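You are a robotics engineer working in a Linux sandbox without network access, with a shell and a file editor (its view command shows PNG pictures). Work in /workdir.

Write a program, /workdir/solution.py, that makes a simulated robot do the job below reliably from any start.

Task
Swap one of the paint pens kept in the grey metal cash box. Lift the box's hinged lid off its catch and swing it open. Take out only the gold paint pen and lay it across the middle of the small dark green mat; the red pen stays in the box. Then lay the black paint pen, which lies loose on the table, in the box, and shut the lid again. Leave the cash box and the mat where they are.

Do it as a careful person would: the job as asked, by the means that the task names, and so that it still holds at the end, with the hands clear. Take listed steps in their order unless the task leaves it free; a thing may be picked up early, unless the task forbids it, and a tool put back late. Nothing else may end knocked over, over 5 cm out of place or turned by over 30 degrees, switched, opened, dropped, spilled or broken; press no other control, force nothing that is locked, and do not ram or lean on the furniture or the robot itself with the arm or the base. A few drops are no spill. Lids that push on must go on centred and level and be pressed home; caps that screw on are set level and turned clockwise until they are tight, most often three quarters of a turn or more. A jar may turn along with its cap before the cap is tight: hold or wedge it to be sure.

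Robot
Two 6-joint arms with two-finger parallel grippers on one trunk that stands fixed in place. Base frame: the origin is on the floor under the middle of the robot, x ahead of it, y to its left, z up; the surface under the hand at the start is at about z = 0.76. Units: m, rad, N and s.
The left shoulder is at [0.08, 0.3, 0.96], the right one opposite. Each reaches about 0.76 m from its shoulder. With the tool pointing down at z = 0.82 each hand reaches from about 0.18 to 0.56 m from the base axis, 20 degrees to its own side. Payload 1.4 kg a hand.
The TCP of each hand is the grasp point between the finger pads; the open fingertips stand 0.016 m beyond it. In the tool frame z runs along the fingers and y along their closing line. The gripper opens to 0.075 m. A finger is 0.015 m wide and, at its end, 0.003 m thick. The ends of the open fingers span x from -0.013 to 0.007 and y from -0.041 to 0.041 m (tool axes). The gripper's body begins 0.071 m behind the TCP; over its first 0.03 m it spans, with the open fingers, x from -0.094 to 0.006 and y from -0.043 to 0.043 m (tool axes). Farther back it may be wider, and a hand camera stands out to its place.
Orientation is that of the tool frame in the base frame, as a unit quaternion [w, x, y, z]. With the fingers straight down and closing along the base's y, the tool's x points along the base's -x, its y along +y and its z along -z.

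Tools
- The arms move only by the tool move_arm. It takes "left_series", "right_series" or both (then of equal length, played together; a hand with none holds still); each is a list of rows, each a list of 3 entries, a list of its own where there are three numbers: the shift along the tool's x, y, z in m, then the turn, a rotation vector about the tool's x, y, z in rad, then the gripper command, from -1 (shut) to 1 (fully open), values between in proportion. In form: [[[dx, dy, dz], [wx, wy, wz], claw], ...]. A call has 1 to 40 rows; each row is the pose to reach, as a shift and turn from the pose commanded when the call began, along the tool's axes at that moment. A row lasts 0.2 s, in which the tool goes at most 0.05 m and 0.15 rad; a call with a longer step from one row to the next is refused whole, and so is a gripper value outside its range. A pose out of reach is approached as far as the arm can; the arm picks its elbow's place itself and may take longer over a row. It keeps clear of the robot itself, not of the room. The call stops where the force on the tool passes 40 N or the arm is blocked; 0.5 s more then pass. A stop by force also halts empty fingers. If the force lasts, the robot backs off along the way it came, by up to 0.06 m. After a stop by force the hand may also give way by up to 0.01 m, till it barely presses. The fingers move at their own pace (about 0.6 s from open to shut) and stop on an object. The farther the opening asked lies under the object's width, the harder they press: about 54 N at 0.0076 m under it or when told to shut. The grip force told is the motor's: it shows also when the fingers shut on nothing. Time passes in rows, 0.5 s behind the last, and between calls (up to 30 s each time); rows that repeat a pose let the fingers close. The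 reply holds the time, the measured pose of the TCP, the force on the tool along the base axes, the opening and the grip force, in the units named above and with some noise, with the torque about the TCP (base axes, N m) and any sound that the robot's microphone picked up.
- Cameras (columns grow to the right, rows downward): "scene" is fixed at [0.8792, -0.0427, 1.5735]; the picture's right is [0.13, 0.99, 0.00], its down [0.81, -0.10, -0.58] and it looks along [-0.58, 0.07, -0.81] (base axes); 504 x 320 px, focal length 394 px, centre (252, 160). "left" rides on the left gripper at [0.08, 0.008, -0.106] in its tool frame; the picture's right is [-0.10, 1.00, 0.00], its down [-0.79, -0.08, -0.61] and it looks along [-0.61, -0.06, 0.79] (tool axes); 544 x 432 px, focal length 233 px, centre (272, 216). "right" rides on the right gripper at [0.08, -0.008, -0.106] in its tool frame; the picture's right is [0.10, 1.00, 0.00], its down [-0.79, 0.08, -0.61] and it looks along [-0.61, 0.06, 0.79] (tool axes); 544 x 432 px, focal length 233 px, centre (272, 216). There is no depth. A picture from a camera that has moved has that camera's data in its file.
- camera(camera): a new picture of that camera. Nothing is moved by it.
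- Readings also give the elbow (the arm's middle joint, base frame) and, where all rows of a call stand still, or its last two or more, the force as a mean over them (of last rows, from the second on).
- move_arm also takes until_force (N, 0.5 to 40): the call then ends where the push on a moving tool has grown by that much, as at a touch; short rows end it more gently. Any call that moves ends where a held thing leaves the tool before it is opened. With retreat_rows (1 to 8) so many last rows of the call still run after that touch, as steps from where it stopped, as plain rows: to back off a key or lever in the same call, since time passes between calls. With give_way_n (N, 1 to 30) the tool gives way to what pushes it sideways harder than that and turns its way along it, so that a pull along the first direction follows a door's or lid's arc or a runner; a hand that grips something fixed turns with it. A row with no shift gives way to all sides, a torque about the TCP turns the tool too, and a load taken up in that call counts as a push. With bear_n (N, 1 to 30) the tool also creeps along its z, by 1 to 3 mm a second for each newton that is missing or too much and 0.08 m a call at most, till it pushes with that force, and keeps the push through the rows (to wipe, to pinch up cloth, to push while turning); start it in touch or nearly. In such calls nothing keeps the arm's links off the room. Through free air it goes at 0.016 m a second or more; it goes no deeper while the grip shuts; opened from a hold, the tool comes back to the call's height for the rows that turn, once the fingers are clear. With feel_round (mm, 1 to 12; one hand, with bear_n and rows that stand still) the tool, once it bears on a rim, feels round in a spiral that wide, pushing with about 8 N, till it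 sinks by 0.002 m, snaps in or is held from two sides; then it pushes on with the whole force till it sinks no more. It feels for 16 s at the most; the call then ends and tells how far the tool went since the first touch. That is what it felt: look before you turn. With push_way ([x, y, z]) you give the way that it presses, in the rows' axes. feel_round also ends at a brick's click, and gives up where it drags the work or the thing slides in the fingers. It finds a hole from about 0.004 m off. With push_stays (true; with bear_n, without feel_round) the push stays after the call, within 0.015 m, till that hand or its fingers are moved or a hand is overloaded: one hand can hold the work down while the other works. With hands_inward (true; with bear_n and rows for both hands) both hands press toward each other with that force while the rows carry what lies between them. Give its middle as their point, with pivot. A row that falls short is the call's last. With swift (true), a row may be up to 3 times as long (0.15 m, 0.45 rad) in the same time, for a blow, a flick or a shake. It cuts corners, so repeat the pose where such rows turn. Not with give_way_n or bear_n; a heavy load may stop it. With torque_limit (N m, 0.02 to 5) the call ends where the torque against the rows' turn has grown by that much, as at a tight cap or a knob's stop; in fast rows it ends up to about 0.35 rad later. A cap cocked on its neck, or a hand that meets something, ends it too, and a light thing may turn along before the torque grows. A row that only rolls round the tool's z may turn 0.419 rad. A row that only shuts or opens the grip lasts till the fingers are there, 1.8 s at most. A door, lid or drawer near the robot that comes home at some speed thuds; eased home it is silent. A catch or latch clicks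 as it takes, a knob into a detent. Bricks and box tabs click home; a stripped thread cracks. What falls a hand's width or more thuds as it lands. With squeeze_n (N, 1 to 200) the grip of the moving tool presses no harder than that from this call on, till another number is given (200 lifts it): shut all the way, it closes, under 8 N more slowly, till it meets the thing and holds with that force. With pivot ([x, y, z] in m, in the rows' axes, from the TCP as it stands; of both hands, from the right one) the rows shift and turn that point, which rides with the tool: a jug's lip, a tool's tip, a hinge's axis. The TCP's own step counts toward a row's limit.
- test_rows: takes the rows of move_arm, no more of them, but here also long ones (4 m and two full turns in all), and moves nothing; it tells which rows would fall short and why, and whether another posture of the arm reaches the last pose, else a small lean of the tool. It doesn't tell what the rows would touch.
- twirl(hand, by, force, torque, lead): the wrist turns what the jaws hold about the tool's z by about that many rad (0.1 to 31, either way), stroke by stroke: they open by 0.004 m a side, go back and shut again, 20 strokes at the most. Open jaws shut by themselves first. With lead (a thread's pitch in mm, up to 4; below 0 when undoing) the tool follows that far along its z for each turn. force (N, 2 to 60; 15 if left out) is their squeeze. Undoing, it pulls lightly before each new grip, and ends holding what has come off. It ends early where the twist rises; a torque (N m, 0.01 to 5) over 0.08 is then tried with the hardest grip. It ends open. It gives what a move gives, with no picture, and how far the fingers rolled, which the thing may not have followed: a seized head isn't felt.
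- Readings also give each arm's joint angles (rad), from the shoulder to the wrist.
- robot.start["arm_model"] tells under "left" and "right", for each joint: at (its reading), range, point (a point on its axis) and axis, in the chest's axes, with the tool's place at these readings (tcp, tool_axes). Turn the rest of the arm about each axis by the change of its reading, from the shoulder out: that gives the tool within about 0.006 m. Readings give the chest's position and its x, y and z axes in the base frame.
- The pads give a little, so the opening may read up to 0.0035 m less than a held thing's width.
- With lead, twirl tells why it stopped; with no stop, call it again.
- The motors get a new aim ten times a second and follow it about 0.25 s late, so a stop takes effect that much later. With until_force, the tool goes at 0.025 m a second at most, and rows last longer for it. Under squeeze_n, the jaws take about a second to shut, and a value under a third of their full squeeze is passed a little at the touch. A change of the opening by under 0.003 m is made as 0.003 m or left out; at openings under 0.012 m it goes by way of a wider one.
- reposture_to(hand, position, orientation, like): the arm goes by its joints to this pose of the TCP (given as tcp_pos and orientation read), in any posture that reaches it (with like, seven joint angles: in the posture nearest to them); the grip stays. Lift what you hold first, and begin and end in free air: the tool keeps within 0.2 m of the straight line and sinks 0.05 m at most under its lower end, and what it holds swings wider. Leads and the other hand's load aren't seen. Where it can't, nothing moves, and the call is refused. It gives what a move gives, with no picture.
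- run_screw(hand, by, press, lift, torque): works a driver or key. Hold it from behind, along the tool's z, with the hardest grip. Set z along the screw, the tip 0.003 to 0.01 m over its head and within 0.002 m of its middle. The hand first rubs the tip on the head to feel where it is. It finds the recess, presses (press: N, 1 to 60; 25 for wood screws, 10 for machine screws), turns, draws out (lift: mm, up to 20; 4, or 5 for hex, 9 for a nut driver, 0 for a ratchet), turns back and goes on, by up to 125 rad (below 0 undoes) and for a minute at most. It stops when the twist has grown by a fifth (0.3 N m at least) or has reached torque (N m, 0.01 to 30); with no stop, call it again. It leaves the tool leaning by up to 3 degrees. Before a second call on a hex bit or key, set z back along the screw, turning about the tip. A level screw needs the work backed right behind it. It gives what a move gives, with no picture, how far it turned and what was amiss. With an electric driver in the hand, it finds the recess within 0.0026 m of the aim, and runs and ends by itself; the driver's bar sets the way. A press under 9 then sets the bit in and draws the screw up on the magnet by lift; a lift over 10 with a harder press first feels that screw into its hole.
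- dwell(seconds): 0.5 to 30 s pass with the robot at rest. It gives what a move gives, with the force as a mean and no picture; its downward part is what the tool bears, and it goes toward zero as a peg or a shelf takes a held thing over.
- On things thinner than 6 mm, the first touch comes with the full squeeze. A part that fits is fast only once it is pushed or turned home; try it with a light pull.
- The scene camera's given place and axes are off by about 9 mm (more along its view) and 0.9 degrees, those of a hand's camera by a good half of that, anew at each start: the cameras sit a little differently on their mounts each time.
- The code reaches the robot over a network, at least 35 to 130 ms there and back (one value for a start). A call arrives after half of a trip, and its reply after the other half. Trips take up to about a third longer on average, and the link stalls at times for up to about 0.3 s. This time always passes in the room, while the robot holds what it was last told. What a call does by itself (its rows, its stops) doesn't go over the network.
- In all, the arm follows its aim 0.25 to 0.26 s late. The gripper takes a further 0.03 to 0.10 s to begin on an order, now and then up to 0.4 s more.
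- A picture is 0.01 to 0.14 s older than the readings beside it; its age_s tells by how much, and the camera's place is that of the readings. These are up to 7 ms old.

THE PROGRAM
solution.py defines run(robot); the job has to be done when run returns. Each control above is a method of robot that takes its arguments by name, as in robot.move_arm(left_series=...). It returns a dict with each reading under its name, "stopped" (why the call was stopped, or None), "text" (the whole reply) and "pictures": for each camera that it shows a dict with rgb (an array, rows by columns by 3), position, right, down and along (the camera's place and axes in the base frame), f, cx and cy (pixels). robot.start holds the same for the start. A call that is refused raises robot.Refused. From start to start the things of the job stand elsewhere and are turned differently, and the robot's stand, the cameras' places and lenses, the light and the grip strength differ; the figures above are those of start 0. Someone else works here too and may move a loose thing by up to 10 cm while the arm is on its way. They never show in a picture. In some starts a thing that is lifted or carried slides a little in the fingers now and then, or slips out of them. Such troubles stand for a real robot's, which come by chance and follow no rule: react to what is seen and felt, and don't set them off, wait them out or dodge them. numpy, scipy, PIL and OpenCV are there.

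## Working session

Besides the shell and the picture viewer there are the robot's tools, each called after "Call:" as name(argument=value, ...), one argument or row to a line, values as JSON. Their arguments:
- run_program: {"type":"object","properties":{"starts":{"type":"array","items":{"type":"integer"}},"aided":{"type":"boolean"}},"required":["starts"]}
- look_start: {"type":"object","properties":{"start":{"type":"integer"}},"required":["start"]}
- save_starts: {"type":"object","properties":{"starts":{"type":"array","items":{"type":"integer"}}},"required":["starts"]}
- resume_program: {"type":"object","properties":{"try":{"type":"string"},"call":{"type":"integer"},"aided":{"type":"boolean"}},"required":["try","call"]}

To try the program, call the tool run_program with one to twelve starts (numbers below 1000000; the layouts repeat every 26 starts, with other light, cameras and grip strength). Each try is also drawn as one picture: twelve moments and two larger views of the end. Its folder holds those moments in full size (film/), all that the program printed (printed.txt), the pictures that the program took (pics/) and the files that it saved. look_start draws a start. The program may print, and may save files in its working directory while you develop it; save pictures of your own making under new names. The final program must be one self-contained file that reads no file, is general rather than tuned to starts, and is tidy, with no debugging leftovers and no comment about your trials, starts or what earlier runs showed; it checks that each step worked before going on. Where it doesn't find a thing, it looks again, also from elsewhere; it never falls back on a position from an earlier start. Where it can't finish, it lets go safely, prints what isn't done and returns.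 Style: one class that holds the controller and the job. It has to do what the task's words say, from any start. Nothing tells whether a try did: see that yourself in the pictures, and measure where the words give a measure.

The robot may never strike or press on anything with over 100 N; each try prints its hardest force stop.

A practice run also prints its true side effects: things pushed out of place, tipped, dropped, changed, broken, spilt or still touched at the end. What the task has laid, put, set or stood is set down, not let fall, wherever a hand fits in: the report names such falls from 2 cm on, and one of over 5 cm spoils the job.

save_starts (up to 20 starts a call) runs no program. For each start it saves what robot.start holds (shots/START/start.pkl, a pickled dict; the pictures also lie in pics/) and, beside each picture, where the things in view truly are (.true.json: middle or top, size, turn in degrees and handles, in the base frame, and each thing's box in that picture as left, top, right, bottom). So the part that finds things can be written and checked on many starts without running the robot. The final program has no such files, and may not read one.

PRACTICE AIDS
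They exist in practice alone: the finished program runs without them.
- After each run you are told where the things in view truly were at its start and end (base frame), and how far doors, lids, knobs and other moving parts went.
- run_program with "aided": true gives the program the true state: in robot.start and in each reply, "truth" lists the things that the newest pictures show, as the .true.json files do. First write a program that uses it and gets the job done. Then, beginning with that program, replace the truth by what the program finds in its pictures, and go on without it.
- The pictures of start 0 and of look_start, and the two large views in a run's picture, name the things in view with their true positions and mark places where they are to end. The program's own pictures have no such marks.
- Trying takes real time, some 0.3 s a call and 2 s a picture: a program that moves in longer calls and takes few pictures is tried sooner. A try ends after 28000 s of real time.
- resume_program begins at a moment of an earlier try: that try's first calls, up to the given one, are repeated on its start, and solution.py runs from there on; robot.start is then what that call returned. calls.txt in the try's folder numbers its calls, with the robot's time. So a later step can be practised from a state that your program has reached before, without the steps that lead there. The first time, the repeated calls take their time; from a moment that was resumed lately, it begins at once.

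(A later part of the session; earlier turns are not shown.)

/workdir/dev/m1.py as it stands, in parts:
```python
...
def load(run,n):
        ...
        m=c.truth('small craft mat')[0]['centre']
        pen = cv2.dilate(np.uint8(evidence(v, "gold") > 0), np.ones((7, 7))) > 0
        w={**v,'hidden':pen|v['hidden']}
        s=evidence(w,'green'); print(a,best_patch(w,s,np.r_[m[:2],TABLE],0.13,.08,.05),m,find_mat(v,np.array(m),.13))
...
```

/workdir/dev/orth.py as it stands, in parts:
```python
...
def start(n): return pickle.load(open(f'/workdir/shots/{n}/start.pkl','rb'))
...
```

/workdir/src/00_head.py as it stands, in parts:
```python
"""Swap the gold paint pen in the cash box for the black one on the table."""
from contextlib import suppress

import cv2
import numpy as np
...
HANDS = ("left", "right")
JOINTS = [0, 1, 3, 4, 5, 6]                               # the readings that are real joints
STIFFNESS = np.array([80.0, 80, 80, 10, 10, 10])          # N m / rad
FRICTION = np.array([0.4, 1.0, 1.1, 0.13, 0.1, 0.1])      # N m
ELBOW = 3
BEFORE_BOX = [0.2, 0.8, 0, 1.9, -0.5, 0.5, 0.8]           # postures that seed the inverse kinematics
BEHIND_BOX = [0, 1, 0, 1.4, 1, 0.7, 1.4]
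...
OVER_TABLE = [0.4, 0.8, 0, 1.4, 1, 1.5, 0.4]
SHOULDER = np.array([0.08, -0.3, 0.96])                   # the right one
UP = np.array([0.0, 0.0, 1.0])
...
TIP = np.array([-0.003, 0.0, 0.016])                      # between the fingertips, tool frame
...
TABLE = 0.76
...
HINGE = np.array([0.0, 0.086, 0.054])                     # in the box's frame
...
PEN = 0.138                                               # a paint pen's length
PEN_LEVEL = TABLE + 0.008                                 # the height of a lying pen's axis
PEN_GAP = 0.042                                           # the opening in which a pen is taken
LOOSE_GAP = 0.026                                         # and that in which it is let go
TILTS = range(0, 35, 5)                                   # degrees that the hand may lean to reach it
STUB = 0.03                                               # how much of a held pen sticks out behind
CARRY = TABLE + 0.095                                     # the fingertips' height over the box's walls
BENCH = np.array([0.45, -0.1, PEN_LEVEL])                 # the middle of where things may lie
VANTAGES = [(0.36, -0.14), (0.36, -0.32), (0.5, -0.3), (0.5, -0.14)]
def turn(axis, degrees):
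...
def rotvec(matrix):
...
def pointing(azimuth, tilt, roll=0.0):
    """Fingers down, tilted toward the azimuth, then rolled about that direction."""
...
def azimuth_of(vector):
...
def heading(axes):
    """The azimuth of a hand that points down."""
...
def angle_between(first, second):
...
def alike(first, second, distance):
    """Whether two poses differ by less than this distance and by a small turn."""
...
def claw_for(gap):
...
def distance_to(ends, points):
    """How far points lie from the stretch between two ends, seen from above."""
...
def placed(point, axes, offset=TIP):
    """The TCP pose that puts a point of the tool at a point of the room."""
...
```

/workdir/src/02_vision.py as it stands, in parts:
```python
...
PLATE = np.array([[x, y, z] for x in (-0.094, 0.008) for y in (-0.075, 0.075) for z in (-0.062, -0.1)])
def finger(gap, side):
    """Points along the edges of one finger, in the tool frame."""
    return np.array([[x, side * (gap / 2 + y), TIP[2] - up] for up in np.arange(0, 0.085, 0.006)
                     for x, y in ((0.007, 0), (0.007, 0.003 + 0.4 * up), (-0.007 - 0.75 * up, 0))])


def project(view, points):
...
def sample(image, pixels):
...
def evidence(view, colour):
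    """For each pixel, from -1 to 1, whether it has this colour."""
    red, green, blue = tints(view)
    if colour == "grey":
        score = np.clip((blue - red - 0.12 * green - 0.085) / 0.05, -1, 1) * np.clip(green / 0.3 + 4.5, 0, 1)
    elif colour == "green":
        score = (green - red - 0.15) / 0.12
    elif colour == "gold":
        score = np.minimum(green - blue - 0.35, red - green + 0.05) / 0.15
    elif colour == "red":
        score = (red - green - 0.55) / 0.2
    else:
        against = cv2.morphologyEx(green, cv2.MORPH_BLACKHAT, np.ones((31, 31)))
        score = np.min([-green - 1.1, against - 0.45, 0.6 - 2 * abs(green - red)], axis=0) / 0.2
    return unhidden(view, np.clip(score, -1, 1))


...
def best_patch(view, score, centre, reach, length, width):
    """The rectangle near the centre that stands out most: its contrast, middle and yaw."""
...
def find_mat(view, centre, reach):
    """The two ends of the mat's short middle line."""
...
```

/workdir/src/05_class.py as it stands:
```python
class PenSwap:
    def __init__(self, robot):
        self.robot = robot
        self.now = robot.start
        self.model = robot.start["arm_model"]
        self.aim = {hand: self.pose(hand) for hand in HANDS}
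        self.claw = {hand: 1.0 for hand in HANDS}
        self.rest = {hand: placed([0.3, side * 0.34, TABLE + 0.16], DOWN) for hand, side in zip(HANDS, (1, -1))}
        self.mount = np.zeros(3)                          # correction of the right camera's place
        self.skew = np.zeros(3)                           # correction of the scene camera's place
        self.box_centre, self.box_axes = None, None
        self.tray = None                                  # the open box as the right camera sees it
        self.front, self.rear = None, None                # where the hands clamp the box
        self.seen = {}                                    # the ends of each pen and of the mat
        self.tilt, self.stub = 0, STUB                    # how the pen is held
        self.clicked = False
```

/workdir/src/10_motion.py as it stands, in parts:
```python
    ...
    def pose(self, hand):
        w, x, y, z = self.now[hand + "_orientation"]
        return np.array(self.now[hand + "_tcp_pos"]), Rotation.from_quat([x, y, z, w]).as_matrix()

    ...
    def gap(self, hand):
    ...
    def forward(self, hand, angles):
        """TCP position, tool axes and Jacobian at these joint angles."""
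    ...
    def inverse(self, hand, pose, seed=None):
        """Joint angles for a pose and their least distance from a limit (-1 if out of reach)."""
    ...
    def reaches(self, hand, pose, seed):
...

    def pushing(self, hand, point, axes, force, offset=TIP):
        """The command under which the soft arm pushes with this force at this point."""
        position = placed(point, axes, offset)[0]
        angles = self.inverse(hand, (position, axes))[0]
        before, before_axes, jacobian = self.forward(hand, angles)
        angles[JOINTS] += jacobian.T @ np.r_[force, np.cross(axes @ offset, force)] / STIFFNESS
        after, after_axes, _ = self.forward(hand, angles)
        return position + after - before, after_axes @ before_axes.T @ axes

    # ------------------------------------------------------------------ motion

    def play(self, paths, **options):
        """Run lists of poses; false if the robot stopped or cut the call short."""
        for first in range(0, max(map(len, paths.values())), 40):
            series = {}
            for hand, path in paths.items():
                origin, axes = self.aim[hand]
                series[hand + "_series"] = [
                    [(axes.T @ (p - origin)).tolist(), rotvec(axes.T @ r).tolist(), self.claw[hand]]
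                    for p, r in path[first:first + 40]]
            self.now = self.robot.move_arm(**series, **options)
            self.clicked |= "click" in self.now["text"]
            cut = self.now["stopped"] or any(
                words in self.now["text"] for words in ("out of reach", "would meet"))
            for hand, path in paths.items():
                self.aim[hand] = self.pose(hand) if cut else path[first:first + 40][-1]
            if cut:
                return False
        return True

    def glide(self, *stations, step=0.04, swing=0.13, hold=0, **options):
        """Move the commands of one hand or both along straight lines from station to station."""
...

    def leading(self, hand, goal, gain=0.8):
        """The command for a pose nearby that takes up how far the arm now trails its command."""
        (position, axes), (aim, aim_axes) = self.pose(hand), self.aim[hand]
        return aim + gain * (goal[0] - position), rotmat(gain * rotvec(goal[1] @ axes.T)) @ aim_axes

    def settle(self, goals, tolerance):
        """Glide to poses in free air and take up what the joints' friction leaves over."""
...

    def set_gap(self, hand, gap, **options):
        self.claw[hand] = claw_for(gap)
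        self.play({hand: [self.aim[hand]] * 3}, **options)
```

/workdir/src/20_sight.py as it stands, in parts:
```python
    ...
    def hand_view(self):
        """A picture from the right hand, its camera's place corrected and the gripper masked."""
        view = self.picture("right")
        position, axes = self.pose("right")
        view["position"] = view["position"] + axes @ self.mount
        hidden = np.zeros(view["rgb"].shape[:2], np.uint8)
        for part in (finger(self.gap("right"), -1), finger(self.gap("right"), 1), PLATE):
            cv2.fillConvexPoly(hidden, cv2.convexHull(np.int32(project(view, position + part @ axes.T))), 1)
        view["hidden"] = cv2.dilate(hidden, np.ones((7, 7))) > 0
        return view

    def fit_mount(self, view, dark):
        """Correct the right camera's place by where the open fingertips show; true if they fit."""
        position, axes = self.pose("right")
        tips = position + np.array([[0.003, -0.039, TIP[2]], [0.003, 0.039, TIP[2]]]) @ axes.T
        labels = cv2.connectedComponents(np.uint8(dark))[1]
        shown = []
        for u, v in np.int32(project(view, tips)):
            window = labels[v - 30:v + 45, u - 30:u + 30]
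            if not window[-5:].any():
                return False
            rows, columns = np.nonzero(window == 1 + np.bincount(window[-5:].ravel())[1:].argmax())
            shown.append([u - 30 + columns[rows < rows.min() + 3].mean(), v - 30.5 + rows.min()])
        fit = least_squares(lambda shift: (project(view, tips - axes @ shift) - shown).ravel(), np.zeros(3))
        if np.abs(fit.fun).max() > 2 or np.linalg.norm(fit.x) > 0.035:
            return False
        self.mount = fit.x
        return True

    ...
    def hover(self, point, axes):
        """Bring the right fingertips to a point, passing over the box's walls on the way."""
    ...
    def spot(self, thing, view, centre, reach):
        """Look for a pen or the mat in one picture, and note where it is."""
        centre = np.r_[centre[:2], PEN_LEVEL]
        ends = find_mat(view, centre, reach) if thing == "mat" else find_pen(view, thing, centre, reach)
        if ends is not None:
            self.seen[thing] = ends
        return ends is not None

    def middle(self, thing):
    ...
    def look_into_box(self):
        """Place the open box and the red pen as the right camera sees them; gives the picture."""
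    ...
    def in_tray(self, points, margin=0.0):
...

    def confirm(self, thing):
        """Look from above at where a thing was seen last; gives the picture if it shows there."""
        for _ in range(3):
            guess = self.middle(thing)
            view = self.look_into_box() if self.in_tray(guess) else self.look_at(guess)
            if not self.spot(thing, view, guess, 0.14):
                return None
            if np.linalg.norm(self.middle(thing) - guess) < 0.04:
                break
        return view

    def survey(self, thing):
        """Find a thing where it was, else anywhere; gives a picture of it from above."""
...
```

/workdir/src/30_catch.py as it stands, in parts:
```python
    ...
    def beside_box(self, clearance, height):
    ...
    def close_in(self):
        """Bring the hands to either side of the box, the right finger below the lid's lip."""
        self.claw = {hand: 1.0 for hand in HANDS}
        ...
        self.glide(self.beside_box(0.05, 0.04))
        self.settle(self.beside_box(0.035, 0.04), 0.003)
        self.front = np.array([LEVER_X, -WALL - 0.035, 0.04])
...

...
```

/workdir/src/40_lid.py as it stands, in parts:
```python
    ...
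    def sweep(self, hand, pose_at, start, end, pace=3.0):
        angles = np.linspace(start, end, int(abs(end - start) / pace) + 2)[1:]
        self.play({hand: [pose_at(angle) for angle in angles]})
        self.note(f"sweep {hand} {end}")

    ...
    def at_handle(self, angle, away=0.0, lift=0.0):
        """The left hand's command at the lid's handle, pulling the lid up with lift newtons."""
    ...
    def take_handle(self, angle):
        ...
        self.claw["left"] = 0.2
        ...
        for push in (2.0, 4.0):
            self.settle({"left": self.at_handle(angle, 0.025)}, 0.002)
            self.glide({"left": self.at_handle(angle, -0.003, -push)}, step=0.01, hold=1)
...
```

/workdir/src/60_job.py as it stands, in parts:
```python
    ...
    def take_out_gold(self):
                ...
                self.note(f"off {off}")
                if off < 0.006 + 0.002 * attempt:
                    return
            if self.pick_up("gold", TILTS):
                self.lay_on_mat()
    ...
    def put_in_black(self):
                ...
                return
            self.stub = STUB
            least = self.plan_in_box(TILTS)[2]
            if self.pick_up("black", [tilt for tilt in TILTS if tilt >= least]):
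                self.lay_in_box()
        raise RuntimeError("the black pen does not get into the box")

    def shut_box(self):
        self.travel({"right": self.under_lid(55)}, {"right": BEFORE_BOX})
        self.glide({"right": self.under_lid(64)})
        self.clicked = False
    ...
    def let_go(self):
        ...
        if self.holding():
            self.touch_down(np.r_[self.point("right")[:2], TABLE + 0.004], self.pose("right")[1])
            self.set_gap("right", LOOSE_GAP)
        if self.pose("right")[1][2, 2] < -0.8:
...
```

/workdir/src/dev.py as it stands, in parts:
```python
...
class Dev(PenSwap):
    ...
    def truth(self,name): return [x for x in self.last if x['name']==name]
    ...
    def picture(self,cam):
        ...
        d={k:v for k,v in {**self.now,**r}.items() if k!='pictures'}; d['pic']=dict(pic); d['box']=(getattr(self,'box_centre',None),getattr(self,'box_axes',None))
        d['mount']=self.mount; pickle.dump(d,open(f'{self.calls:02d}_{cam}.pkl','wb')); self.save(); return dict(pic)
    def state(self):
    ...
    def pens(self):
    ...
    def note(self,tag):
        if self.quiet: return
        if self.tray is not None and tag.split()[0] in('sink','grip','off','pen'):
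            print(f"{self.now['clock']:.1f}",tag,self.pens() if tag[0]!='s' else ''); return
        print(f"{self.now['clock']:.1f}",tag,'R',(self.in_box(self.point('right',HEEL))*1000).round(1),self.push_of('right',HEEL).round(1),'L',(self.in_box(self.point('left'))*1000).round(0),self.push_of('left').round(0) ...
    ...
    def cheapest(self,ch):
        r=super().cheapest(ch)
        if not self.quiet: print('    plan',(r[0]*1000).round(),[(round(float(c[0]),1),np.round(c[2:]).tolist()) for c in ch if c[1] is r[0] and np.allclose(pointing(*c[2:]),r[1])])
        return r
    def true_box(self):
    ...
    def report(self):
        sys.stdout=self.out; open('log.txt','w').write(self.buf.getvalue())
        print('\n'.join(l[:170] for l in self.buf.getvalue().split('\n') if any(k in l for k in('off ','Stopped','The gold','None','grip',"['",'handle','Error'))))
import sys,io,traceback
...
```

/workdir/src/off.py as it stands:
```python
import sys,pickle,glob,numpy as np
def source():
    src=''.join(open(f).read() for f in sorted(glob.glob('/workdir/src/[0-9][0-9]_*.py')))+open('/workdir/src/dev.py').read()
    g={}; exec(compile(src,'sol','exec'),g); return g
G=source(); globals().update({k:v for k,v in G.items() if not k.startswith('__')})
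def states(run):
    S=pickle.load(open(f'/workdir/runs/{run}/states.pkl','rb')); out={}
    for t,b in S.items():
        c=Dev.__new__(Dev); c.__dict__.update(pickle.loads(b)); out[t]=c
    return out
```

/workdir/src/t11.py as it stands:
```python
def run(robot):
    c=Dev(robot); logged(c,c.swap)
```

```bash
cd /workdir/src; cp -r /workdir/src /workdir/dev/src_bak1; python - <<'E'
import re
def sub(f,a,b,n=1):
    s=open(f).read(); assert s.count(a)>=1,(f,a); open(f,'w').write(s.replace(a,b) if n==0 else s.replace(a,b,n))
sub('02_vision.py','''    """Points along the edges of one finger, in the tool frame."""
    return np.array([[x, side * (gap / 2 + y), TIP[2] - up] for up in np.arange(0, 0.085, 0.006)
                     for x, y in ((0.007, 0), (0.007, 0.003 + 0.4 * up), (-0.007 - 0.75 * up, 0))])
''','''    """Points along the three edges of one finger from its tip up, in the tool frame."""
    return np.array([[x, side * (gap / 2 + y), TIP[2] - up] for up in np.arange(0, 0.085, 0.006)
                     for x, y in ((0.007, 0), (0.007, np.interp(up, [0, 0.03, 0.07], [0.003, 0.007, 0.023])),
                                  (-0.007 - 0.75 * up, 0))])
''')
sub('02_vision.py','''        score = (green - red - 0.15) / 0.12
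''','''        score = np.min([2 * green - red - blue - 0.15, green - red + 0.08, green - blue - 0.03,
                        -green - 0.55], axis=0) / 0.1
''')
sub('20_sight.py','''        view["position"] = view["position"] + axes @ self.mount
        hidden = np.zeros(view["rgb"].shape[:2], np.uint8)
        for part in (finger(self.gap("right"), -1), finger(self.gap("right"), 1), PLATE):
''','''        view["position"] = view["position"] + axes @ self.mount - self.datum["right"]
        hidden = np.zeros(view["rgb"].shape[:2], np.uint8)
        fingers = [finger(self.gap("right"), side) for side in (-1, 1)]
        for part in [points[:18] for points in fingers] + [points[15:] for points in fingers] + [PLATE]:
''')
sub('20_sight.py','[[0.003, -0.039, TIP[2]], [0.003, 0.039, TIP[2]]]','[[0.007, -0.039, 0.013], [0.007, 0.039, 0.013]]')
sub('20_sight.py','np.ones((7, 7))) > 0\n        return view','np.ones((5, 5))) > 0\n        return view')
sub('05_class.py','''        self.aim = {''','''        self.datum = {hand: np.zeros(3) for hand in HANDS}    # how far the readings are off, as felt
        self.aim = {''')
sub('10_motion.py','''        return np.array(self.now[hand + "_tcp_pos"]), Rotation''','''        return self.now[hand + "_tcp_pos"] - self.datum[hand], Rotation''')
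E
cd ../dev; cat > m4.py <<'E'
from m1 import *
import json
# scene pictures of the saved starts
E=[]
for n in range(40):
    d=pickle.load(open(f'/workdir/shots/{n}/start.pkl','rb')); T=json.load(open(glob.glob(f'/workdir/shots/{n}/pics/*scene.true.json')[0]))
    T=T['things'] if isinstance(T,dict) else T
    m=[t for t in T if t['name']=='small craft mat']; v=d['pictures']['scene']
    r=find_mat(v,BENCH,0.33); cst=best_patch(v,evidence(v,'green'),np.r_[BENCH[:2],TABLE],.33,.08,.05)[0]
    print(n,round(float(cst),2),None if r is None else ((r.mean(0)-m[0]['centre'])[:2]*1000).round() if m else 'FALSE', '' if m else 'hidden',end=' | ')
print()
for run in ['049_start10','050_start1','050_start18','050_start20','050_start25']:
    for line in open(f'/workdir/runs/{run}/log.txt') if run>'05' else []:
        if 'spot mat' in line:
            n=int(line.split()[2])
            if 'scene' in glob.glob(f'/workdir/runs/{run}/{n:02d}_*')[0]: continue
            c,v=load(run,n); m=c.truth('small craft mat')
            if not m: continue
            m=m[0]; r=find_mat(v,np.array(m['centre']),.13)
            cst=best_patch(v,evidence(v,'green'),np.r_[m['centre'][:2],TABLE],.13,.08,.05)[0]
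            print(run[4:],n,round(float(cst),2),None if r is None else (((r.mean(0)-m['centre'])[:2]*1000).round(),round((azimuth_of(r[1]-r[0])-m['yaw'])%180-90,1)),end=' | ')
    print()
E
python m4.py
```

```text
0 0.93 [5. 6.]  | 1 0.88 [ 9. 23.]  | 2 0.86 [27. 11.]  | 3 0.9 [-10.   9.]  | 4 0.95 [-21. -11.]  | 5 0.95 [-12.  -6.]  | 6 0.92 [3. 5.]  | 7 0.87 [ 33. -17.]  | 8 0.86 [-4.  4.]  | 9 0.86 [10.  7.]  | 10 0.95 [-8. -8.]  | 11 0.9 [ 12. -10.]  | 12 0.95 [5. 1.]  | 13 0.92 [-11.   2.]  | 14 0.94 [10. 17.]  | 15 0.94 [-3. 15.]  | 16 0.88 [19.  4.]  | 17 0.91 [-34. -55.]  | 18 0.94 [-1. -6.]  | 19 0.94 [-11.  -3.]  | 20 0.96 [ 2. -6.]  | 21 0.91 [-6.  4.]  | 22 0.91 [11.  6.]  | 23 0.92 [  8. -31.]  | 24 0.89 [-21.   6.]  | 25 0.9 [9. 8.]  | 26 0.94 [ 16. -23.]  | 27 0.85 [16. -4.]  | 28 0.87 [6. 2.]  | 29 0.91 [16. -5.]  | 30 0.86 [19. 10.]  | 31 0.88 [-1. -2.]  | 32 0.92 [ 0. 10.]  | 33 0.91 [ 16. -12.]  | 34 0.93 [-1. -1.]  | 35 0.96 [  2. -12.]  | 36 0.91 [-24.   5.]  | 37 0.92 [4. 7.]  | 38 0.92 [-17.  -0.]  | 39 0.93 [ 14. -11.]  | 

start1 11 0.97 (array([14., -1.]), np.float64(-3.0)) | start1 20 0.57 (array([15., -5.]), np.float64(-1.6)) | start1 21 0.51 (array([ 7., -6.]), np.float64(-3.0)) | start1 22 0.81 (array([12., -2.]), np.float64(-3.0)) | start1 25 0.47 (array([ 7., -4.]), np.float64(-3.0)) | start1 26 0.34 (array([ 2., -4.]), np.float64(-4.4)) | start1 27 0.74 (array([10., -5.]), np.float64(-1.6)) | start1 28 0.83 (array([15., -4.]), np.float64(-3.0)) | start1 31 0.57 (array([ 8., -5.]), np.float64(-2.3)) | start1 32 0.51 (array([ 5., -6.]), np.float64(-3.0)) | start1 33 0.81 (array([14., -5.]), np.float64(-3.0)) | 
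start18 8 0.97 (array([1., 7.]), np.float64(-2.6)) | start18 12 0.88 (array([-0.,  5.]), np.float64(-4.0)) | start18 13 0.64 (array([-1.,  5.]), np.float64(-5.4)) | start18 14 0.8 (array([1., 5.]), np.float64(-2.6)) | 
start20 8 0.98 (array([ 2., -2.]), np.float64(0.9)) | start20 12 0.97 (array([ 1., -1.]), np.float64(0.9)) | start20 13 0.69 (array([-0., -3.]), np.float64(2.3)) | start20 14 0.8 (array([ 1., -1.]), np.float64(-0.6)) | 
start25 8 0.95 (array([19., -0.]), np.float64(1.6)) | start25 12 0.9 (array([10., -8.]), np.float64(-1.3)) | start25 13 0.64 (array([ 6., -9.]), np.float64(0.1)) | start25 14 0.69 (array([17., -3.]), np.float64(1.6)) | start25 17 0.34 (array([15.,  8.]), np.float64(-23.8)) | start25 18 0.48 (array([16., -1.]), np.float64(1.1)) | 
```

```bash
cd /workdir/src; cat > /tmp/ed.py <<'E'
def sub(f,a,b,n=1):
    s=open('/workdir/src/'+f).read(); assert s.count(a)>=1,(f,a); open('/workdir/src/'+f,'w').write(s.replace(a,b) if n==0 else s.replace(a,b,n))
def between(f,a,b,new):
    s=open('/workdir/src/'+f).read(); i=s.index(a); j=s.index(b,i) if b else len(s); open('/workdir/src/'+f,'w').write(s[:i]+new+s[j:])
E
cp /tmp/ed.py /workdir/dev/ed.py; cd /workdir/dev; python - <<'E'
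from ed import *
between('10_motion.py','    def pushing(','    # ------------------------------------------------------------------ motion','''    def straining(self, hand, pose, wrench=np.zeros(6), torques=0.0):
        """The command under which the soft arm, at a pose, exerts a wrench and further joint torques."""
        angles = self.inverse(hand, pose)[0]
        before, before_axes, jacobian = self.forward(hand, angles)
        angles[JOINTS] += (jacobian.T @ wrench + torques) / STIFFNESS
        after, after_axes, _ = self.forward(hand, angles)
        return pose[0] + after - before, after_axes @ before_axes.T @ pose[1]

    def pushing(self, hand, point, axes, force, offset=TIP):
        """The command under which a point of the tool pushes with this force at this point."""
        return self.straining(hand, placed(point, axes, offset), np.r_[force, np.cross(axes @ offset, force)])

''')
between('10_motion.py','    def play(','            self.clicked |=','''    def rows(self, hand, path):
        origin, axes = self.aim[hand]
        return [[(axes.T @ (p - origin)).tolist(), rotvec(axes.T @ r).tolist(), self.claw[hand]] for p, r in path]

    def play(self, paths, **options):
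        """Run lists of poses; false if the robot stopped or cut the call short."""
        for first in range(0, max(map(len, paths.values())), 40):
            series = {hand + "_series": self.rows(hand, path[first:first + 40]) for hand, path in paths.items()}
            self.now = self.robot.move_arm(**series, **options)
''')
between('10_motion.py','    def leading(','    def set_gap(','''    def settle(self, goals):
        """Glide to poses and work the joints free of their friction with a dying wobble."""
        return self.glide(goals, *[{hand: self.straining(hand, goal, torques=share * FRICTION)
                                    for hand, goal in goals.items()} for share in WOBBLE])

''')
sub('00_head.py','ELBOW = 3\n','WOBBLE = (-1.5, 1.5, -1.2, 1.2, -0.9, 0.9, -0.6, 0.6, 0)  # in shares of the friction\nELBOW = 3\n')
sub('30_catch.py','self.settle(self.beside_box(0.035, 0.04), 0.003)','self.settle(self.beside_box(0.035, 0.04))')
sub('40_lid.py','self.settle({"left": self.at_handle(angle, 0.025)}, 0.002)','self.settle({"left": self.at_handle(angle, 0.025)})')
sub('40_lid.py','''        self.play({hand: [pose_at(angle) for angle in angles]})''','''        self.glide(*[{hand: pose_at(angle)} for angle in angles])''')
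sub('00_head.py','''PEN_LEVEL = TABLE + 0.008                                 # the height of a lying pen's axis
PEN_GAP = 0.042                                           # the opening in which a pen is taken
LOOSE_GAP = 0.026                                         # and that in which it is let go
''','''PEN_RADIUS = 0.006
PEN_GAP = 0.034                                           # the opening that comes down round a pen
LOOSE_GAP = 0.022                                         # and that which cages it without a grip
''')
sub('00_head.py','BENCH = np.array([0.45, -0.1, PEN_LEVEL])                 #','BENCH = np.array([0.45, -0.1, TABLE])                     #')
sub('20_sight.py','centre = np.r_[centre[:2], PEN_LEVEL]','centre = np.r_[centre[:2], self.ground(centre) + PEN_RADIUS]')
sub('20_sight.py','''    def confirm(''','''    def ground(self, point):
        """The height of the table, or of the box's floor, under a point."""
        return TABLE + 0.004 * (self.tray is None or self.in_tray(point))

    def confirm(''')
E
cat > /workdir/src/50_pens.py <<'E'
    # ------------------------------------------------------------------ planning for the pens

    def room(self, points):
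        """How far points stay from the box's walls and its open lid, the least along the last axis."""
        local = (points - self.tray[0]) @ self.tray[1]
        x, y, z = np.moveaxis(local, -1, 0)
        walls = np.hypot(np.maximum(abs(x) - 0.121, abs(y) - 0.081), np.maximum(z - 0.053, 0))
        on_lid = (local - HINGE) @ turn("x", -105) - [0, -0.086, 0.013]
        lid = np.linalg.norm(np.maximum(abs(on_lid) - [0.121, 0.083, 0.01], 0), axis=-1)
        return np.minimum(walls, lid).min(-1) - 0.003

    def other_pens(self, colour):
        """The axis of each other pen, without its rounded ends."""
        return [ends + (ends[::-1] - ends) * PEN_RADIUS / PEN
                for thing, ends in self.seen.items() if thing not in (colour, "mat")]

    def clearance(self, colour, tips, axes, gap, pen=np.zeros((0, 3))):
        """The room round the hand, and the pen in it, with the fingertips at each of these points."""
        hand = (np.r_[finger(gap, -1), finger(gap, 1), PLATE] - TIP) @ axes.T
        jaws = (np.array([[x, y, TIP[2]] for x in (-0.013, -0.003, 0.007)
                          for y in np.linspace(-1, 1, 7) * (gap / 2 + 0.003)]) - TIP) @ axes.T
        rooms = [distance_to(ends, tips[:, None] + np.r_[jaws, pen]).min(1) - PEN_RADIUS
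                 for ends in self.other_pens(colour)]
        return np.min([self.room(tips[:, None] + np.r_[hand, pen])] + rooms, axis=0)

    def tilts(self):
        """Tilts and their costs: a held pen stays nearly level, another is taken as it will be laid."""
        if self.holding():
            return [(0.8 * abs(change), self.tilt + change) for change in (0, -5, 5, -10, 10)]
        return [(0.6 * max(self.tilt - tilt, 0), tilt) for tilt in TILTS]

    def cheapest(self, choices):
        """Of choices (cost, fingertips, angles), the easiest in reach: fingertips, axes, angles."""
        def effort(choice):
            cost, point, (azimuth, tilt, roll) = choice
            change = np.linalg.norm(rotvec(pointing(azimuth, tilt, roll) @ self.aim["right"][1].T))
            return (cost + 0.1 * tilt + 0.15 * abs(roll) + change + 15 * min(change, 0.1)
                    + 0.015 * angle_between(azimuth, azimuth_of(point - SHOULDER)))

        for _, point, angles in sorted(choices, key=effort):
            axes = pointing(*angles)
            path = [placed([*point[:2], height], axes) for height in (CARRY, TABLE - 0.015)]
            if all(self.reaches("right", pose, OVER_TABLE) for pose in path) and self.permits(path):
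                return point, axes, angles
        raise RuntimeError("a pen's place is out of the right arm's reach")

    def permits(self, path):
        """Whether the right arm follows these poses without meeting the robot itself."""
        text = self.robot.test_rows(right_series=self.rows("right", path))["text"]
        self.note("test " + text)
        return "short" not in text

    def plan_grip(self, colour):
        """Where to take a pen: near one end, and so that the closing jaws draw it off a neighbour."""
        choices = []
        for sense in (1, -1):
            first, last = self.seen[colour][::sense]
            length = np.linalg.norm(last - first)
            along = (last - first) / length
            across = np.cross(UP, along)
            line = np.linspace(first, last, 12)
            shy = -sum(np.sign((ends.mean(0) - first) @ across) for ends in self.other_pens(colour)
                       if distance_to(ends, line).min() < 0.025)
            unseen = max(0.93 * PEN - length, 0) if sense == 1 else 0
            for stubs in (np.arange(0.012 - unseen, 0.05, 0.002), np.arange(0.055, 0.085, 0.005) - unseen):
                tips = np.r_[first[:2], self.ground(first)] + 0.003 * shy * across + np.outer(stubs, along)
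                for (cost, tilt), roll in product(self.tilts(), (0, -8, 8, -16, 16)):
                    angles = azimuth_of(along) + 3 * shy, tilt, roll
                    rooms = self.clearance(colour, tips + 0.004 * UP, pointing(*angles), PEN_GAP)
                    costs = cost + 60 * abs(stubs + unseen - STUB) - 1000 * np.minimum(rooms, 0.01)
                    choices.append((costs.min(), tips[np.argmin(costs)], angles))
        return self.cheapest(choices)

    def plan_probe(self, point, angles):
        """A free spot near a planned grip, for the shut fingers to feel the ground on."""
        shifts = np.array(list(product((0, 0.02), (-0.04, -0.032, -0.024, 0.024, 0.032, 0.04), [0])))
        tips = point + shifts @ turn("z", angles[0]).T
        rooms = self.clearance(None, tips + 0.004 * UP, pointing(*angles), 0)
        costs = 30 * np.linalg.norm(shifts, axis=1) - 1000 * np.minimum(rooms, 0.018)
        return self.cheapest([(cost, tip, angles) for cost, tip in zip(costs, tips)])

    def pen_points(self, azimuth):
        """Points along the held pen, from the fingertips."""
        return np.outer(np.linspace(0, PEN, 15) - self.stub, turn("z", azimuth)[:, 0])

    def plan_on_mat(self):
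        """Where to hold the pen for it to lie over the mat's middle, as squarely as there is room."""
        choices = []
        for aside in range(-180, 180, 10):
            azimuth = azimuth_of(self.seen["mat"][1] - self.seen["mat"][0]) + aside
            pen = self.pen_points(azimuth)
            point = self.middle("mat") - pen.mean(0) + 0.004 * UP
            for (cost, tilt), roll in product(self.tilts(), (0, -8, 8)):
                room = self.clearance("gold", point[None], pointing(azimuth, tilt, roll), LOOSE_GAP, pen)[0]
                choices.append((cost + 0.3 * abs((aside + 90) % 180 - 90) - 1000 * min(room, 0.012),
                                point, (azimuth, tilt, roll)))
        return self.cheapest(choices)

    def plan_in_box(self):
        """Where to hold the pen for it to lie along the box's floor, beside the red one."""
        centre, axes = self.tray
        azimuth = azimuth_of(axes[:, 0])
        sideways = np.arange(-0.06, 0.06, 0.002)
        choices = []
        for x, (cost, tilt), roll in product((-0.025, -0.015, 0.0), self.tilts(), (0, -6, 6, 12)):
            tips = centre + [[x - PEN / 2 + self.stub, y, 0.008] for y in sideways] @ axes.T
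            rooms = self.clearance("black", tips, pointing(azimuth, tilt, roll), LOOSE_GAP, self.pen_points(azimuth))
            costs = cost + 30 * sideways - 500 * np.minimum(rooms, 0.02)
            choices.append((costs.min(), tips[np.argmin(costs)], (azimuth, tilt, roll)))
        return self.cheapest(choices)

    # ------------------------------------------------------------------ handling the pens

    def holding(self):
        return self.claw["right"] == -1.0 and 0.006 < self.gap("right") < 0.02

    def carrying(self, colour):
        """Note that the pen is at the hand, or under it if lost; true if it is still held."""
        self.seen[colour] = self.point("right") + self.pen_points(heading(self.pose("right")[1]))[[0, -1]]
        return self.holding()

    def sink(self, point, axes, height):
        """Settle the right fingers' lowest corner at a height over a point; gives the height reached."""
        corners = (np.r_[finger(self.gap("right"), -1), finger(self.gap("right"), 1)] - TIP) @ axes.T
        level = self.ground(point) - corners[:, 2].min()
        self.settle({"right": placed([*point[:2], level + height], axes)})
        self.note(f"sink {height:.4f} {(self.point('right') - [*point[:2], level + height]).round(4)}")
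        return self.point("right")[2] - level

    def touch_down(self, point, axes, height):
        """Sink by short steps from a height until the hand bears, then ease off; gives that height."""
        for wanted in np.arange(height, -0.03, -0.004):
            reached = self.sink(point, axes, wanted)
            if reached > wanted + 0.004:
                self.sink(point, axes, reached + 0.001)
                return reached
        raise RuntimeError("the right hand does not find the table")

    def shift_datum(self, error):
        """Take account of the right hand's height reading too high by this much."""
        self.datum["right"] = self.datum["right"] + error * UP
        self.aim["right"] = self.aim["right"][0] - error * UP, self.aim["right"][1]

    def rise(self, height=CARRY):
        self.glide({"right": placed([*self.point("right")[:2], height], self.pose("right")[1])}, step=0.02)

    def line_up(self, colour, low):
        """Hover over a pen until its picture and the plan agree; gives the plan."""
        plan = self.plan_grip(colour)
        for _ in range(4):
            point, axes, _ = plan
            self.claw["right"] = claw_for(PEN_GAP)
            self.hover(point + 0.06 * UP, axes)
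            if low:
                self.sink(point, axes, 0.024)
            view = self.hand_view()
            if not self.spot(colour, view, self.middle(colour), 0.1):
                break
            if self.in_tray(point):
                self.spot("red", view, self.middle("red"), 0.03)
            plan = self.plan_grip(colour)
            if alike(plan, (point, axes), 0.015 if low else 0.025):
                return plan
        return None

    def feel_ground(self, point, angles):
        """Touch the ground beside a grip, since the camera places things by their height."""
        spot, axes, _ = self.plan_probe(point, angles)
        self.claw["right"] = -0.9
        self.hover(spot + 0.05 * UP, axes)
        self.shift_datum(self.touch_down(spot, axes, 0.016))
        self.note(f"datum {self.datum['right'][2]:.4f}")
        self.rise(TABLE + 0.05)

    def pick_up(self, colour, plan_place):
        """Take a pen that has just been seen from above; true if it is then held clear."""
        self.tilt, self.stub = 0, STUB
        self.tilt = plan_place()[2][1]
        plan = self.line_up(colour, low=False)
        if plan:
            self.feel_ground(plan[0], plan[2])
            plan = self.line_up(colour, low=True)
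        if not plan:
            return False
        point, axes, (azimuth, self.tilt, _) = plan
        self.sink(point, axes, 0.018)
        if self.sink(point, axes, 0.004) > 0.0085:
            return False
        self.set_gap("right", LOOSE_GAP, squeeze_n=20)
        self.touch_down(point, axes, -0.002)
        self.set_gap("right", 0.0)
        self.note(f"grip {self.gap('right')} {self.now['right_grasp_force']} {(self.point('right') - point).round(4)}")
        if not self.holding():
            self.set_gap("right", PEN_GAP)
            return False
        self.stub = max((point - self.seen[colour]) @ turn("z", azimuth)[:, 0])
        self.rise()
        return self.carrying(colour)

    def release(self):
        """Draw the loosened fingers up off a pen that lies on the ground."""
        self.set_gap("right", LOOSE_GAP)
        self.note("pen laid")
        self.rise()

    def measure_stub(self, view):
        """See how far the gold pen sticks out behind the fingers."""
        lengths = np.arange(0, PEN, 0.001)
        back = -turn("z", heading(self.pose("right")[1]))[:, 0]
        line = self.point("right") + 0.003 * UP + np.outer(lengths, back)
        shows = sample(evidence(view, "gold"), project(view, line)[None])[0] > 0
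        if shows.sum() > 3:
            self.stub = lengths[shows].max()
            self.note(f"stub {self.stub}")

    def lay_on_mat(self):
        """Carry the gold pen over the mat, looking again from high, from low and in touch with it."""
        plan, stage = self.plan_on_mat(), 0
        for _ in range(10):
            point, axes, _ = plan
            self.hover(np.r_[point[:2], (CARRY, TABLE + 0.04, TABLE + 0.03)[min(stage, 2)]], axes)
            if stage >= 2 and self.holding():
                height = self.touch_down(point, axes, 0.018 if stage == 2 else 0.006)
                if self.holding():
                    self.shift_datum(height - 0.003)
            if not self.carrying("gold"):
                return
            view = self.hand_view()
            self.measure_stub(view)
            if not self.spot("mat", view, self.middle("mat"), 0.13 if stage < 2 else 0.02) and stage < 2:
                self.survey("mat")
            plan = self.plan_on_mat()
            if stage >= 4 or stage >= 2 and alike(plan, (point, axes), 0.005):
                return self.release()
            if stage >= 2:
                self.rise(TABLE + 0.025)
            stage = stage + 1 if stage == 0 or alike(plan, (point, axes), 0.025) else 1
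        raise RuntimeError("the gold pen cannot be set down on the mat")

    def lay_in_box(self):
        """Carry the black pen over the box and lay it down beside the red one."""
        for _ in range(3):
            point, axes, _ = self.plan_in_box()
            self.hover(np.r_[point[:2], TABLE + 0.05], axes)
            landed = self.holding() and self.touch_down(point, axes, 0.018) < 0.02
            if not self.carrying("black"):
                return
            if landed:
                return self.release()
            self.rise()
            self.look_into_box()
        raise RuntimeError("the black pen cannot be set down in the box")

E
python - <<'E'
from ed import *
sub('00_head.py','from contextlib import suppress\n','from contextlib import suppress\nfrom itertools import product\n')
sub('60_job.py','self.pick_up("gold", TILTS)','self.pick_up("gold", self.plan_on_mat)')
between('60_job.py','            self.stub = STUB\n','                self.lay_in_box()','            if self.pick_up("black", self.plan_in_box):\n')
sub('60_job.py','''    def shut_box(self):
''','''    def shut_box(self):
        self.shift_datum(-self.datum["right"][2])
''')
sub('60_job.py','''            self.touch_down(np.r_[self.point("right")[:2], TABLE + 0.004], self.pose("right")[1])
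''','''            self.touch_down(self.point("right"), self.pose("right")[1], self.point("right")[2] - TABLE)
''')
sub('60_job.py','if off < 0.006 + 0.002 * attempt','if off < 0.008 + 0.002 * attempt')
sub('dev.py',"in('sink','grip','off','pen')","in('sink','grip','off','pen','test','stub','datum')")
sub('dev.py',"self.pens() if tag[0]!='s' else ''","self.pens() if tag[0] not in 'st' else ''")
between('dev.py',"        if not self.quiet: print('    plan'","        return r","        if not self.quiet: print('    plan',(r[0]*1000).round(),[(round(float(c[0]),1),np.round(c[2]).tolist()) for c in ch if c[1] is r[0] and c[2] is r[2]])\n")
sub('dev.py',"d['mount']=self.mount;","d['mount']=self.mount; d['extra']=dict(datum=dict(self.datum),tray=self.tray,seen=dict(self.seen));")
sub('dev.py',"'handle','Error'","'handle','Error','datum'")
E
cd ../src; ./mk.sh t11.py
```

```text
(no output)
```

Call:
run_program(
  starts=[1,20],
  aided=true,
)

```text
start 1: the program ran to its end; ended at 307 s after 184 calls; force stops 0; side effects: none; picture: runs/052_start1/film.png
truly, at the start (base frame, m): cash box lid middle [0.52, 0.048, 0.836], turned to -0.0 degrees (shut 0.0, open 105.0); paint pen middle [0.486, 0.033, 0.77], turned -90.0 degrees; small craft mat middle [0.491, -0.358, 0.761], turned -77.0 degrees; paint pen middle [0.386, -0.13, 0.766], turned -90.0 degrees; paint pen cap middle [0.333, -0.131, 0.766], turned -90.0 degrees; 35 dollar hang tag middle [0.395, 0.537, 0.76], turned 180.0 degrees; 50 dollar hang tag middle [0.452, 0.537, 0.76], turned -177.0 degrees; 25 dollar hang tag middle [0.338, 0.537, 0.76], turned 177.0 degrees; tape backing middle [0.624, -0.186, 0.76], its own corners [[0.66, -0.166, 0.76], [0.586, -0.17, 0.76],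 [0.588, -0.206, 0.76], [0.663, -0.202, 0.76]], 100% lying open; cash box middle [0.52, 0.05, 0.786], turned 0.0 degrees; tape backing middle [0.677, -0.293, 0.76], its own corners [[0.68, -0.266, 0.76], [0.653, -0.28, 0.76], [0.674, -0.319, 0.76], [0.701, -0.305, 0.76]], 100% lying open; ribbon offcut middle [0.69, -0.417, 0.762]; fern gift bag middle [0.736, 0.451, 0.861]; water glass middle [0.35, -0.683, 0.813], turned -90.0 degrees; shower gel bottle middle [0.744, 0.484, 0.837], turned -83.0 degrees; paper scrap middle [0.683, -0.552, 0.761], its own corners [[0.729, -0.516, 0.76], [0.624, -0.55, 0.76], [0.636, -0.588, 0.76], [0.741, -0.554, 0.76]], 100% lying open
truly, at the end (base frame, m): cash box lid middle [0.527, 0.058, 0.836], turned to -0.0 degrees (shut 0.0, open 105.0); paint pen middle [0.499, -0.354, 0.769], turned -76.0 degrees; small craft mat middle [0.489, -0.358, 0.761], turned -77.0 degrees; paint pen cap middle [0.448, -0.367, 0.77], turned -76.0 degrees; 25 dollar hang tag middle [0.338, 0.537, 0.76], turned 177.0 degrees; 35 dollar hang tag middle [0.395, 0.537, 0.76], turned 180.0 degrees; 50 dollar hang tag middle [0.452, 0.537, 0.76], turned -177.0 degrees; water glass middle [0.35, -0.683, 0.813], turned -90.0 degrees; cash box middle [0.527, 0.061, 0.786], turned 1.0 degrees; tape backing middle [0.624, -0.186, 0.76], its own corners [[0.66, -0.166, 0.76], [0.586, -0.17, 0.76], [0.588, -0.206, 0.76], [0.663, -0.202, 0.76]], 100% lying open; tape backing middle [0.677, -0.293, 0.76], its own corners [[0.68, -0.266, 0.76], [0.653, -0.28, 0.76], [0.674, -0.319, 0.76], [0.701, -0.305, 0.76]], 100% lying open; ribbon offcut middle [0.69, -0.417, 0.762]
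truly, parts that move: cash box lid turns from 0 (shut) to 105 (open) degrees: -0 at the start, -0 to 105 on the way, -0 at the end
95.4 datum 0.0072 pen[492, 36, 10]/-87.0/90 mat[491, -358, 1]/-77.0/0 pen[386, -130, 6]/-90.0/90 pen[541, 56, 10]/-87.0/90
120.9 grip 0.0135 16.7 [ 0.0001 -0.0002  0.0063] pen[494, 33, 10]/-91.0/90 mat[491, -358, 1]/-77.0/0 pen[386, -130, 6]/-90.0/90 pen[541, 56, 10]/-87.0/90
183.8 off 0.007694153624668736 pen[499, -354, 9]/-76.0/89 mat[489, -358, 1]/-77.0/0 pen[386, -130, 6]/-90.0/90 pen[541, 56, 10]/-87.0/90
213.1 datum 0.0058 pen[499, -354, 9]/-76.0/89 mat[489, -358, 1]/-77.0/0 pen[386, -130, 6]/-90.0/90 pen[541, 56, 10]/-87.0/90
236.6 grip 0.0133 16.0 [-0.0018 -0.0006  0.006 ] pen[499, -354, 9]/-76.0/89 mat[489, -358, 1]/-77.0/0 pen[387, -126, 6]/-89.0/89 pen[541, 56, 10]/-87.0/90
289.3 handle 0.0078 27.2 R [-19.1 -50.9  93.5] [-0.4 -1.7  2.6] L [ -5.   7. 106.] [ 1. -0. -3.] lid 9.5 box [-3.  2.] 1.0 0
    295.7 ['heard: click']
The gold pen lies across the mat, the black pen is in the box and the lid is shut.

start 20: the program ran to its end; ended at 273 s after 216 calls; force stops 0; side effects: none; picture: runs/052_start20/film.png
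truly, at the start (base frame, m): cash box lid middle [0.47, 0.148, 0.836], turned to -0.0 degrees (shut 0.0, open 105.0); small craft mat middle [0.457, -0.002, 0.761], turned -88.0 degrees; paint pen middle [0.336, -0.03, 0.766], turned -90.0 degrees; cash box middle [0.47, 0.15, 0.786], turned 0.0 degrees; ribbon offcut middle [0.64, -0.317, 0.762]; tape backing middle [0.627, -0.193, 0.76], its own corners [[0.63, -0.166, 0.76], [0.603, -0.18, 0.76], [0.624, -0.219, 0.76], [0.651, -0.205, 0.76]], 100% lying open; tape backing middle [0.574, -0.086, 0.76], its own corners [[0.61, -0.066, 0.76], [0.536, -0.07, 0.76], [0.538, -0.106, 0.76], [0.613, -0.102, 0.76]], 100% lying open; paint pen cap middle [0.283, -0.031, 0.766], turned -90.0 degrees; soap box middle [0.665, -0.506, 0.79], turned -164.0 degrees; 50 dollar hang tag middle [0.402, 0.637, 0.76], turned -177.0 degrees; packed bath pouf middle [0.646, 0.567, 0.815], turned -86.0 degrees; body mist bottle middle [0.7, 0.509, 0.855], turned -85.0 degrees; curling ribbon coil middle [0.732, 0.188, 0.772]; fern gift bow middle [0.653, 0.541, 0.986], turned -88.0 degrees; curling ribbon middle [0.735, 0.185, 0.763]; 25 dollar hang tag middle [0.288, 0.637, 0.76], turned 177.0 degrees
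truly, at the end (base frame, m): cash box lid middle [0.484, 0.147, 0.836], turned to -0.0 degrees (shut 0.0, open 105.0); paint pen middle [0.459, -0.007, 0.768], turned -87.0 degrees; small craft mat middle [0.456, -0.014, 0.761], turned -91.0 degrees; water glass middle [0.3, -0.583, 0.813], turned -90.0 degrees; cash box middle [0.484, 0.149, 0.786], turned -1.0 degrees; 25 dollar hang tag middle [0.288, 0.637, 0.76], turned 177.0 degrees; empty gift bag middle [0.415, -0.665, 0.861]; 35 dollar hang tag middle [0.345, 0.637, 0.76], turned 180.0 degrees; 50 dollar hang tag middle [0.402, 0.637, 0.76], turned -177.0 degrees; paint pen cap middle [0.407, -0.011, 0.768], turned -87.0 degrees; ribbon offcut middle [0.64, -0.317, 0.762]; paper scrap middle [0.633, -0.452, 0.761], its own corners [[0.679, -0.416, 0.76], [0.574, -0.45, 0.76], [0.586, -0.488, 0.76], [0.691, -0.454, 0.76]], 100% lying open; tape backing middle [0.627, -0.193, 0.76], its own corners [[0.63, -0.166, 0.76], [0.603, -0.18, 0.76], [0.624, -0.219, 0.76], [0.651, -0.205, 0.76]], 100% lying open; tape backing middle [0.574, -0.086, 0.76], its own corners [[0.61, -0.066, 0.76], [0.536, -0.07, 0.76], [0.538, -0.106, 0.76], [0.613, -0.102, 0.76]], 100% lying open; fern gift bow middle [0.653, 0.541, 0.986], turned -88.0 degrees; packed bath pouf middle [0.646, 0.567, 0.815], turned -86.0 degrees
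truly, parts that move: cash box lid turns from 0 (shut) to 105 (open) degrees: -0 at the start, -0 to 105 on the way, -0 at the end
86.2 datum 0.0012 pen[445, 134, 10]/-90.0/90 mat[457, -2, 1]/-88.0/0 pen[336, -30, 6]/-90.0/90 pen[495, 152, 10]/-90.0/90
109.0 grip 0.0136 16.3 [0.0008 0.0005 0.0082] pen[446, 132, 10]/-92.0/90 mat[457, -2, 1]/-88.0/0 pen[336, -30, 6]/-90.0/90 pen[495, 152, 10]/-90.0/90
155.7 off 0.00681175454637071 pen[459, -7, 8]/-87.0/90 mat[456, -14, 1]/-91.0/0 pen[335, -30, 6]/-91.0/90 pen[495, 152, 10]/-90.0/90
186.9 datum -0.0006 pen[459, -7, 8]/-87.0/90 mat[456, -14, 1]/-91.0/0 pen[335, -30, 6]/-91.0/90 pen[495, 152, 10]/-90.0/90
205.4 grip 0.0119 21.5 [-0.0028  0.0001  0.0034] pen[459, -7, 8]/-87.0/90 mat[456, -14, 1]/-91.0/0 pen[335, -32, 6]/-91.0/90 pen[495, 152, 10]/-90.0/90
257.2 handle 0.0078 43.9 R [-15.1 -56.1  77.9] [-2.  -2.6  0.9] L [ -2.   2. 106.] [ 4. -1. -7.] lid 9.3 box [17. -3.] -1.0 0
    263.1 ['heard: click']
The gold pen lies across the mat, the black pen is in the box and the lid is shut.
```

```bash
cd /workdir/runs; grep -n "test " 052_start20/log.txt | cut -c1-260 | sort -k3 | uniq -f1 | head -8; grep -v "test \|^stops\|^clock" 052_start20/log.txt | cut -c1-170 | sed -n '/pic 10 /,/off /p'
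```

```text
100:159.3 test every row is in reach 
126:163.0 test right hand would fall short: row 2 (row 2: the arm would meet the robot's body; short by 0.031 m and 0.0 rad; no clear posture reaches the last pose from here; it does with the tool turned by [-0.157, 0.192, -0.07] rad about the base axes) 
110:159.3 test right hand would fall short: row 2 (row 2: the arm would meet the robot's body; short by 0.032 m and 0.0 rad; no clear posture reaches the last pose from here; it does with the tool turned by [-0.157, 0.192, -0.07] rad about the base axes) 
120:159.3 test right hand would fall short: row 2 (row 2: the arm would meet the robot's body; short by 0.032 m and 0.0 rad; no clear posture reaches the last pose from here; it does with the tool turned by [-0.157, 0.209, -0.035] rad about the base axes) 
119:159.3 test right hand would fall short: row 2 (row 2: the arm would meet the robot's body; short by 0.032 m and 0.0 rad; no clear posture reaches the last pose from here; it does with the tool turned by [0.017, 0.262, -0.035] rad about the base axes) 
127:163.0 test right hand would fall short: row 2 (row 2: the arm would meet the robot's body; short by 0.034 m and 0.0 rad; no clear posture reaches the last pose from here; it does with the tool turned by [-0.157, 0.192, -0.07] rad about the base axes) 
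148:188.1 test right hand would fall short: row 2 (row 2: the arm would meet the robot's body; short by 0.034 m and 0.0 rad; no clear posture reaches the last pose from here; it does with the tool turned by [0.017, 0.262, 0.0] rad about the base axes) 
113:159.3 test right hand would fall short: row 2 (row 2: the arm would meet the robot's body; short by 0.035 m and 0.0 rad; no clear posture reaches the last pose from here; it does with the tool turned by [-0.157, 0.175, -0.105] rad about the base axes) 
64.4 pic 10 spot gold [395. 131. 507. 132.]
64.4 pic 10 spot red [420. 149. 555. 149.]
    plan [398. 128. 764.] [(-9.4, [-3.0, 20.0, 8.0])]
    plan [397. 104. 764.] [(-8.8, [-3.0, 20.0, 8.0])]
69.0 sink 0.0160 [-0.0001 -0.0027 -0.0041] 
71.8 sink 0.0120 [ 0.0003 -0.0017 -0.003 ] 
74.7 sink 0.0080 [-0.0035 -0.0013 -0.0027] 
77.7 sink 0.0040 [ 0.0001 -0.0009 -0.0019] 
80.5 sink 0.0000 [0.0013 0.0007 0.0019] 
83.4 sink -0.0040 [0.0023 0.0041 0.0052] 
86.2 sink 0.0022 [-0.0017  0.0004  0.0002] 
86.2 datum 0.0012 pen[445, 134, 10]/-90.0/90 mat[457, -2, 1]/-88.0/0 pen[336, -30, 6]/-90.0/90 pen[495, 152, 10]/-90.0/90
    plan [398. 128. 764.] [(-9.4, [-3.0, 20.0, 8.0])]
91.2 sink 0.0240 [ 0.0001 -0.0009  0.0007] 
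91.2 pic 11 spot gold [411. 132. 506. 132.]
91.2 pic 11 spot red [419. 147. 554. 151.]
    plan [398. 129. 764.] [(-9.4, [-3.0, 20.0, 8.0])]
94.4 sink 0.0180 [ 0.0001 -0.0008  0.0003] 
97.2 sink 0.0040 [ 0.0002 -0.0008 -0.0006] 
101.7 sink -0.0020 [0.0014 0.002  0.0035] 
104.5 sink -0.0060 [0.0017 0.004  0.0071] 
107.3 sink 0.0021 [0.001  0.0005 0.0013] 
109.0 grip 0.0136 16.3 [0.0008 0.0005 0.0082] pen[446, 132, 10]/-92.0/90 mat[457, -2, 1]/-88.0/0 pen[336, -30, 6]/-90.0/90 pen[495, 152, 10]/-90.0/90
    plan [374.   7. 764.] [(-9.0, [-7.0, 20.0, 0.0])]
112.3 stub 0.033 
112.3 pic 12 spot mat [426.  -4. 476.  -2.]
    plan [415.  -5. 764.] [(-12.0, [3.0, 20.0, 0.0])]
114.1 stub 0.035 
114.1 pic 13 spot mat [427.  -6. 477.  -3.]
    plan [418.  -7. 764.] [(-12.0, [4.0, 20.0, 0.0])]
118.2 sink 0.0180 [-0.0007 -0.002  -0.002 ] 
121.0 sink 0.0140 [-0.0019 -0.0011 -0.0017] 
123.8 sink 0.0100 [-0.0015 -0.0021 -0.0007] 
126.6 sink 0.0060 [-0.001  -0.0005 -0.0001] 
129.4 sink 0.0020 [0.0009 0.0036 0.0026] 
132.2 sink -0.0020 [0.0045 0.0051 0.0064] 
134.9 sink 0.0054 [-0.0014 -0.0005 -0.0004] 
134.9 stub 0.033 
134.9 pic 14 spot mat [423. -13. 473. -10.]
    plan [412. -13. 764.] [(-8.6, [3.0, 20.0, 0.0])]
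139.7 sink 0.0060 [-0.0014 -0.0017 -0.0006] 
142.5 sink 0.0020 [-0.0015 -0.0012  0.0003] 
145.3 sink -0.0020 [0.0011 0.0009 0.004 ] 
148.1 sink -0.0060 [0.0049 0.0056 0.0085] 
150.9 sink 0.0035 [-0.0002  0.0007 -0.0009] 
150.9 stub 0.032 
150.9 pic 15 spot mat [425. -15. 475. -15.]
    plan [413. -15. 764.] [(-8.6, [0.0, 20.0, 0.0])]
152.6 pen laid pen[460, -7, 8]/-88.0/90 mat[456, -14, 1]/-91.0/0 pen[336, -30, 6]/-90.0/90 pen[495, 152, 10]/-90.0/90
155.7 pic 16 spot gold [384. -13. 519.  -5.]
155.7 pic 16 spot mat [426. -16. 476. -16.]
155.7 off 0.00681175454637071 pen[459, -7, 8]/-87.0/90 mat[456, -14, 1]/-91.0/0 pen[335, -30, 6]/-91.0/90 pen[495, 152, 10]/-90.0/90
```

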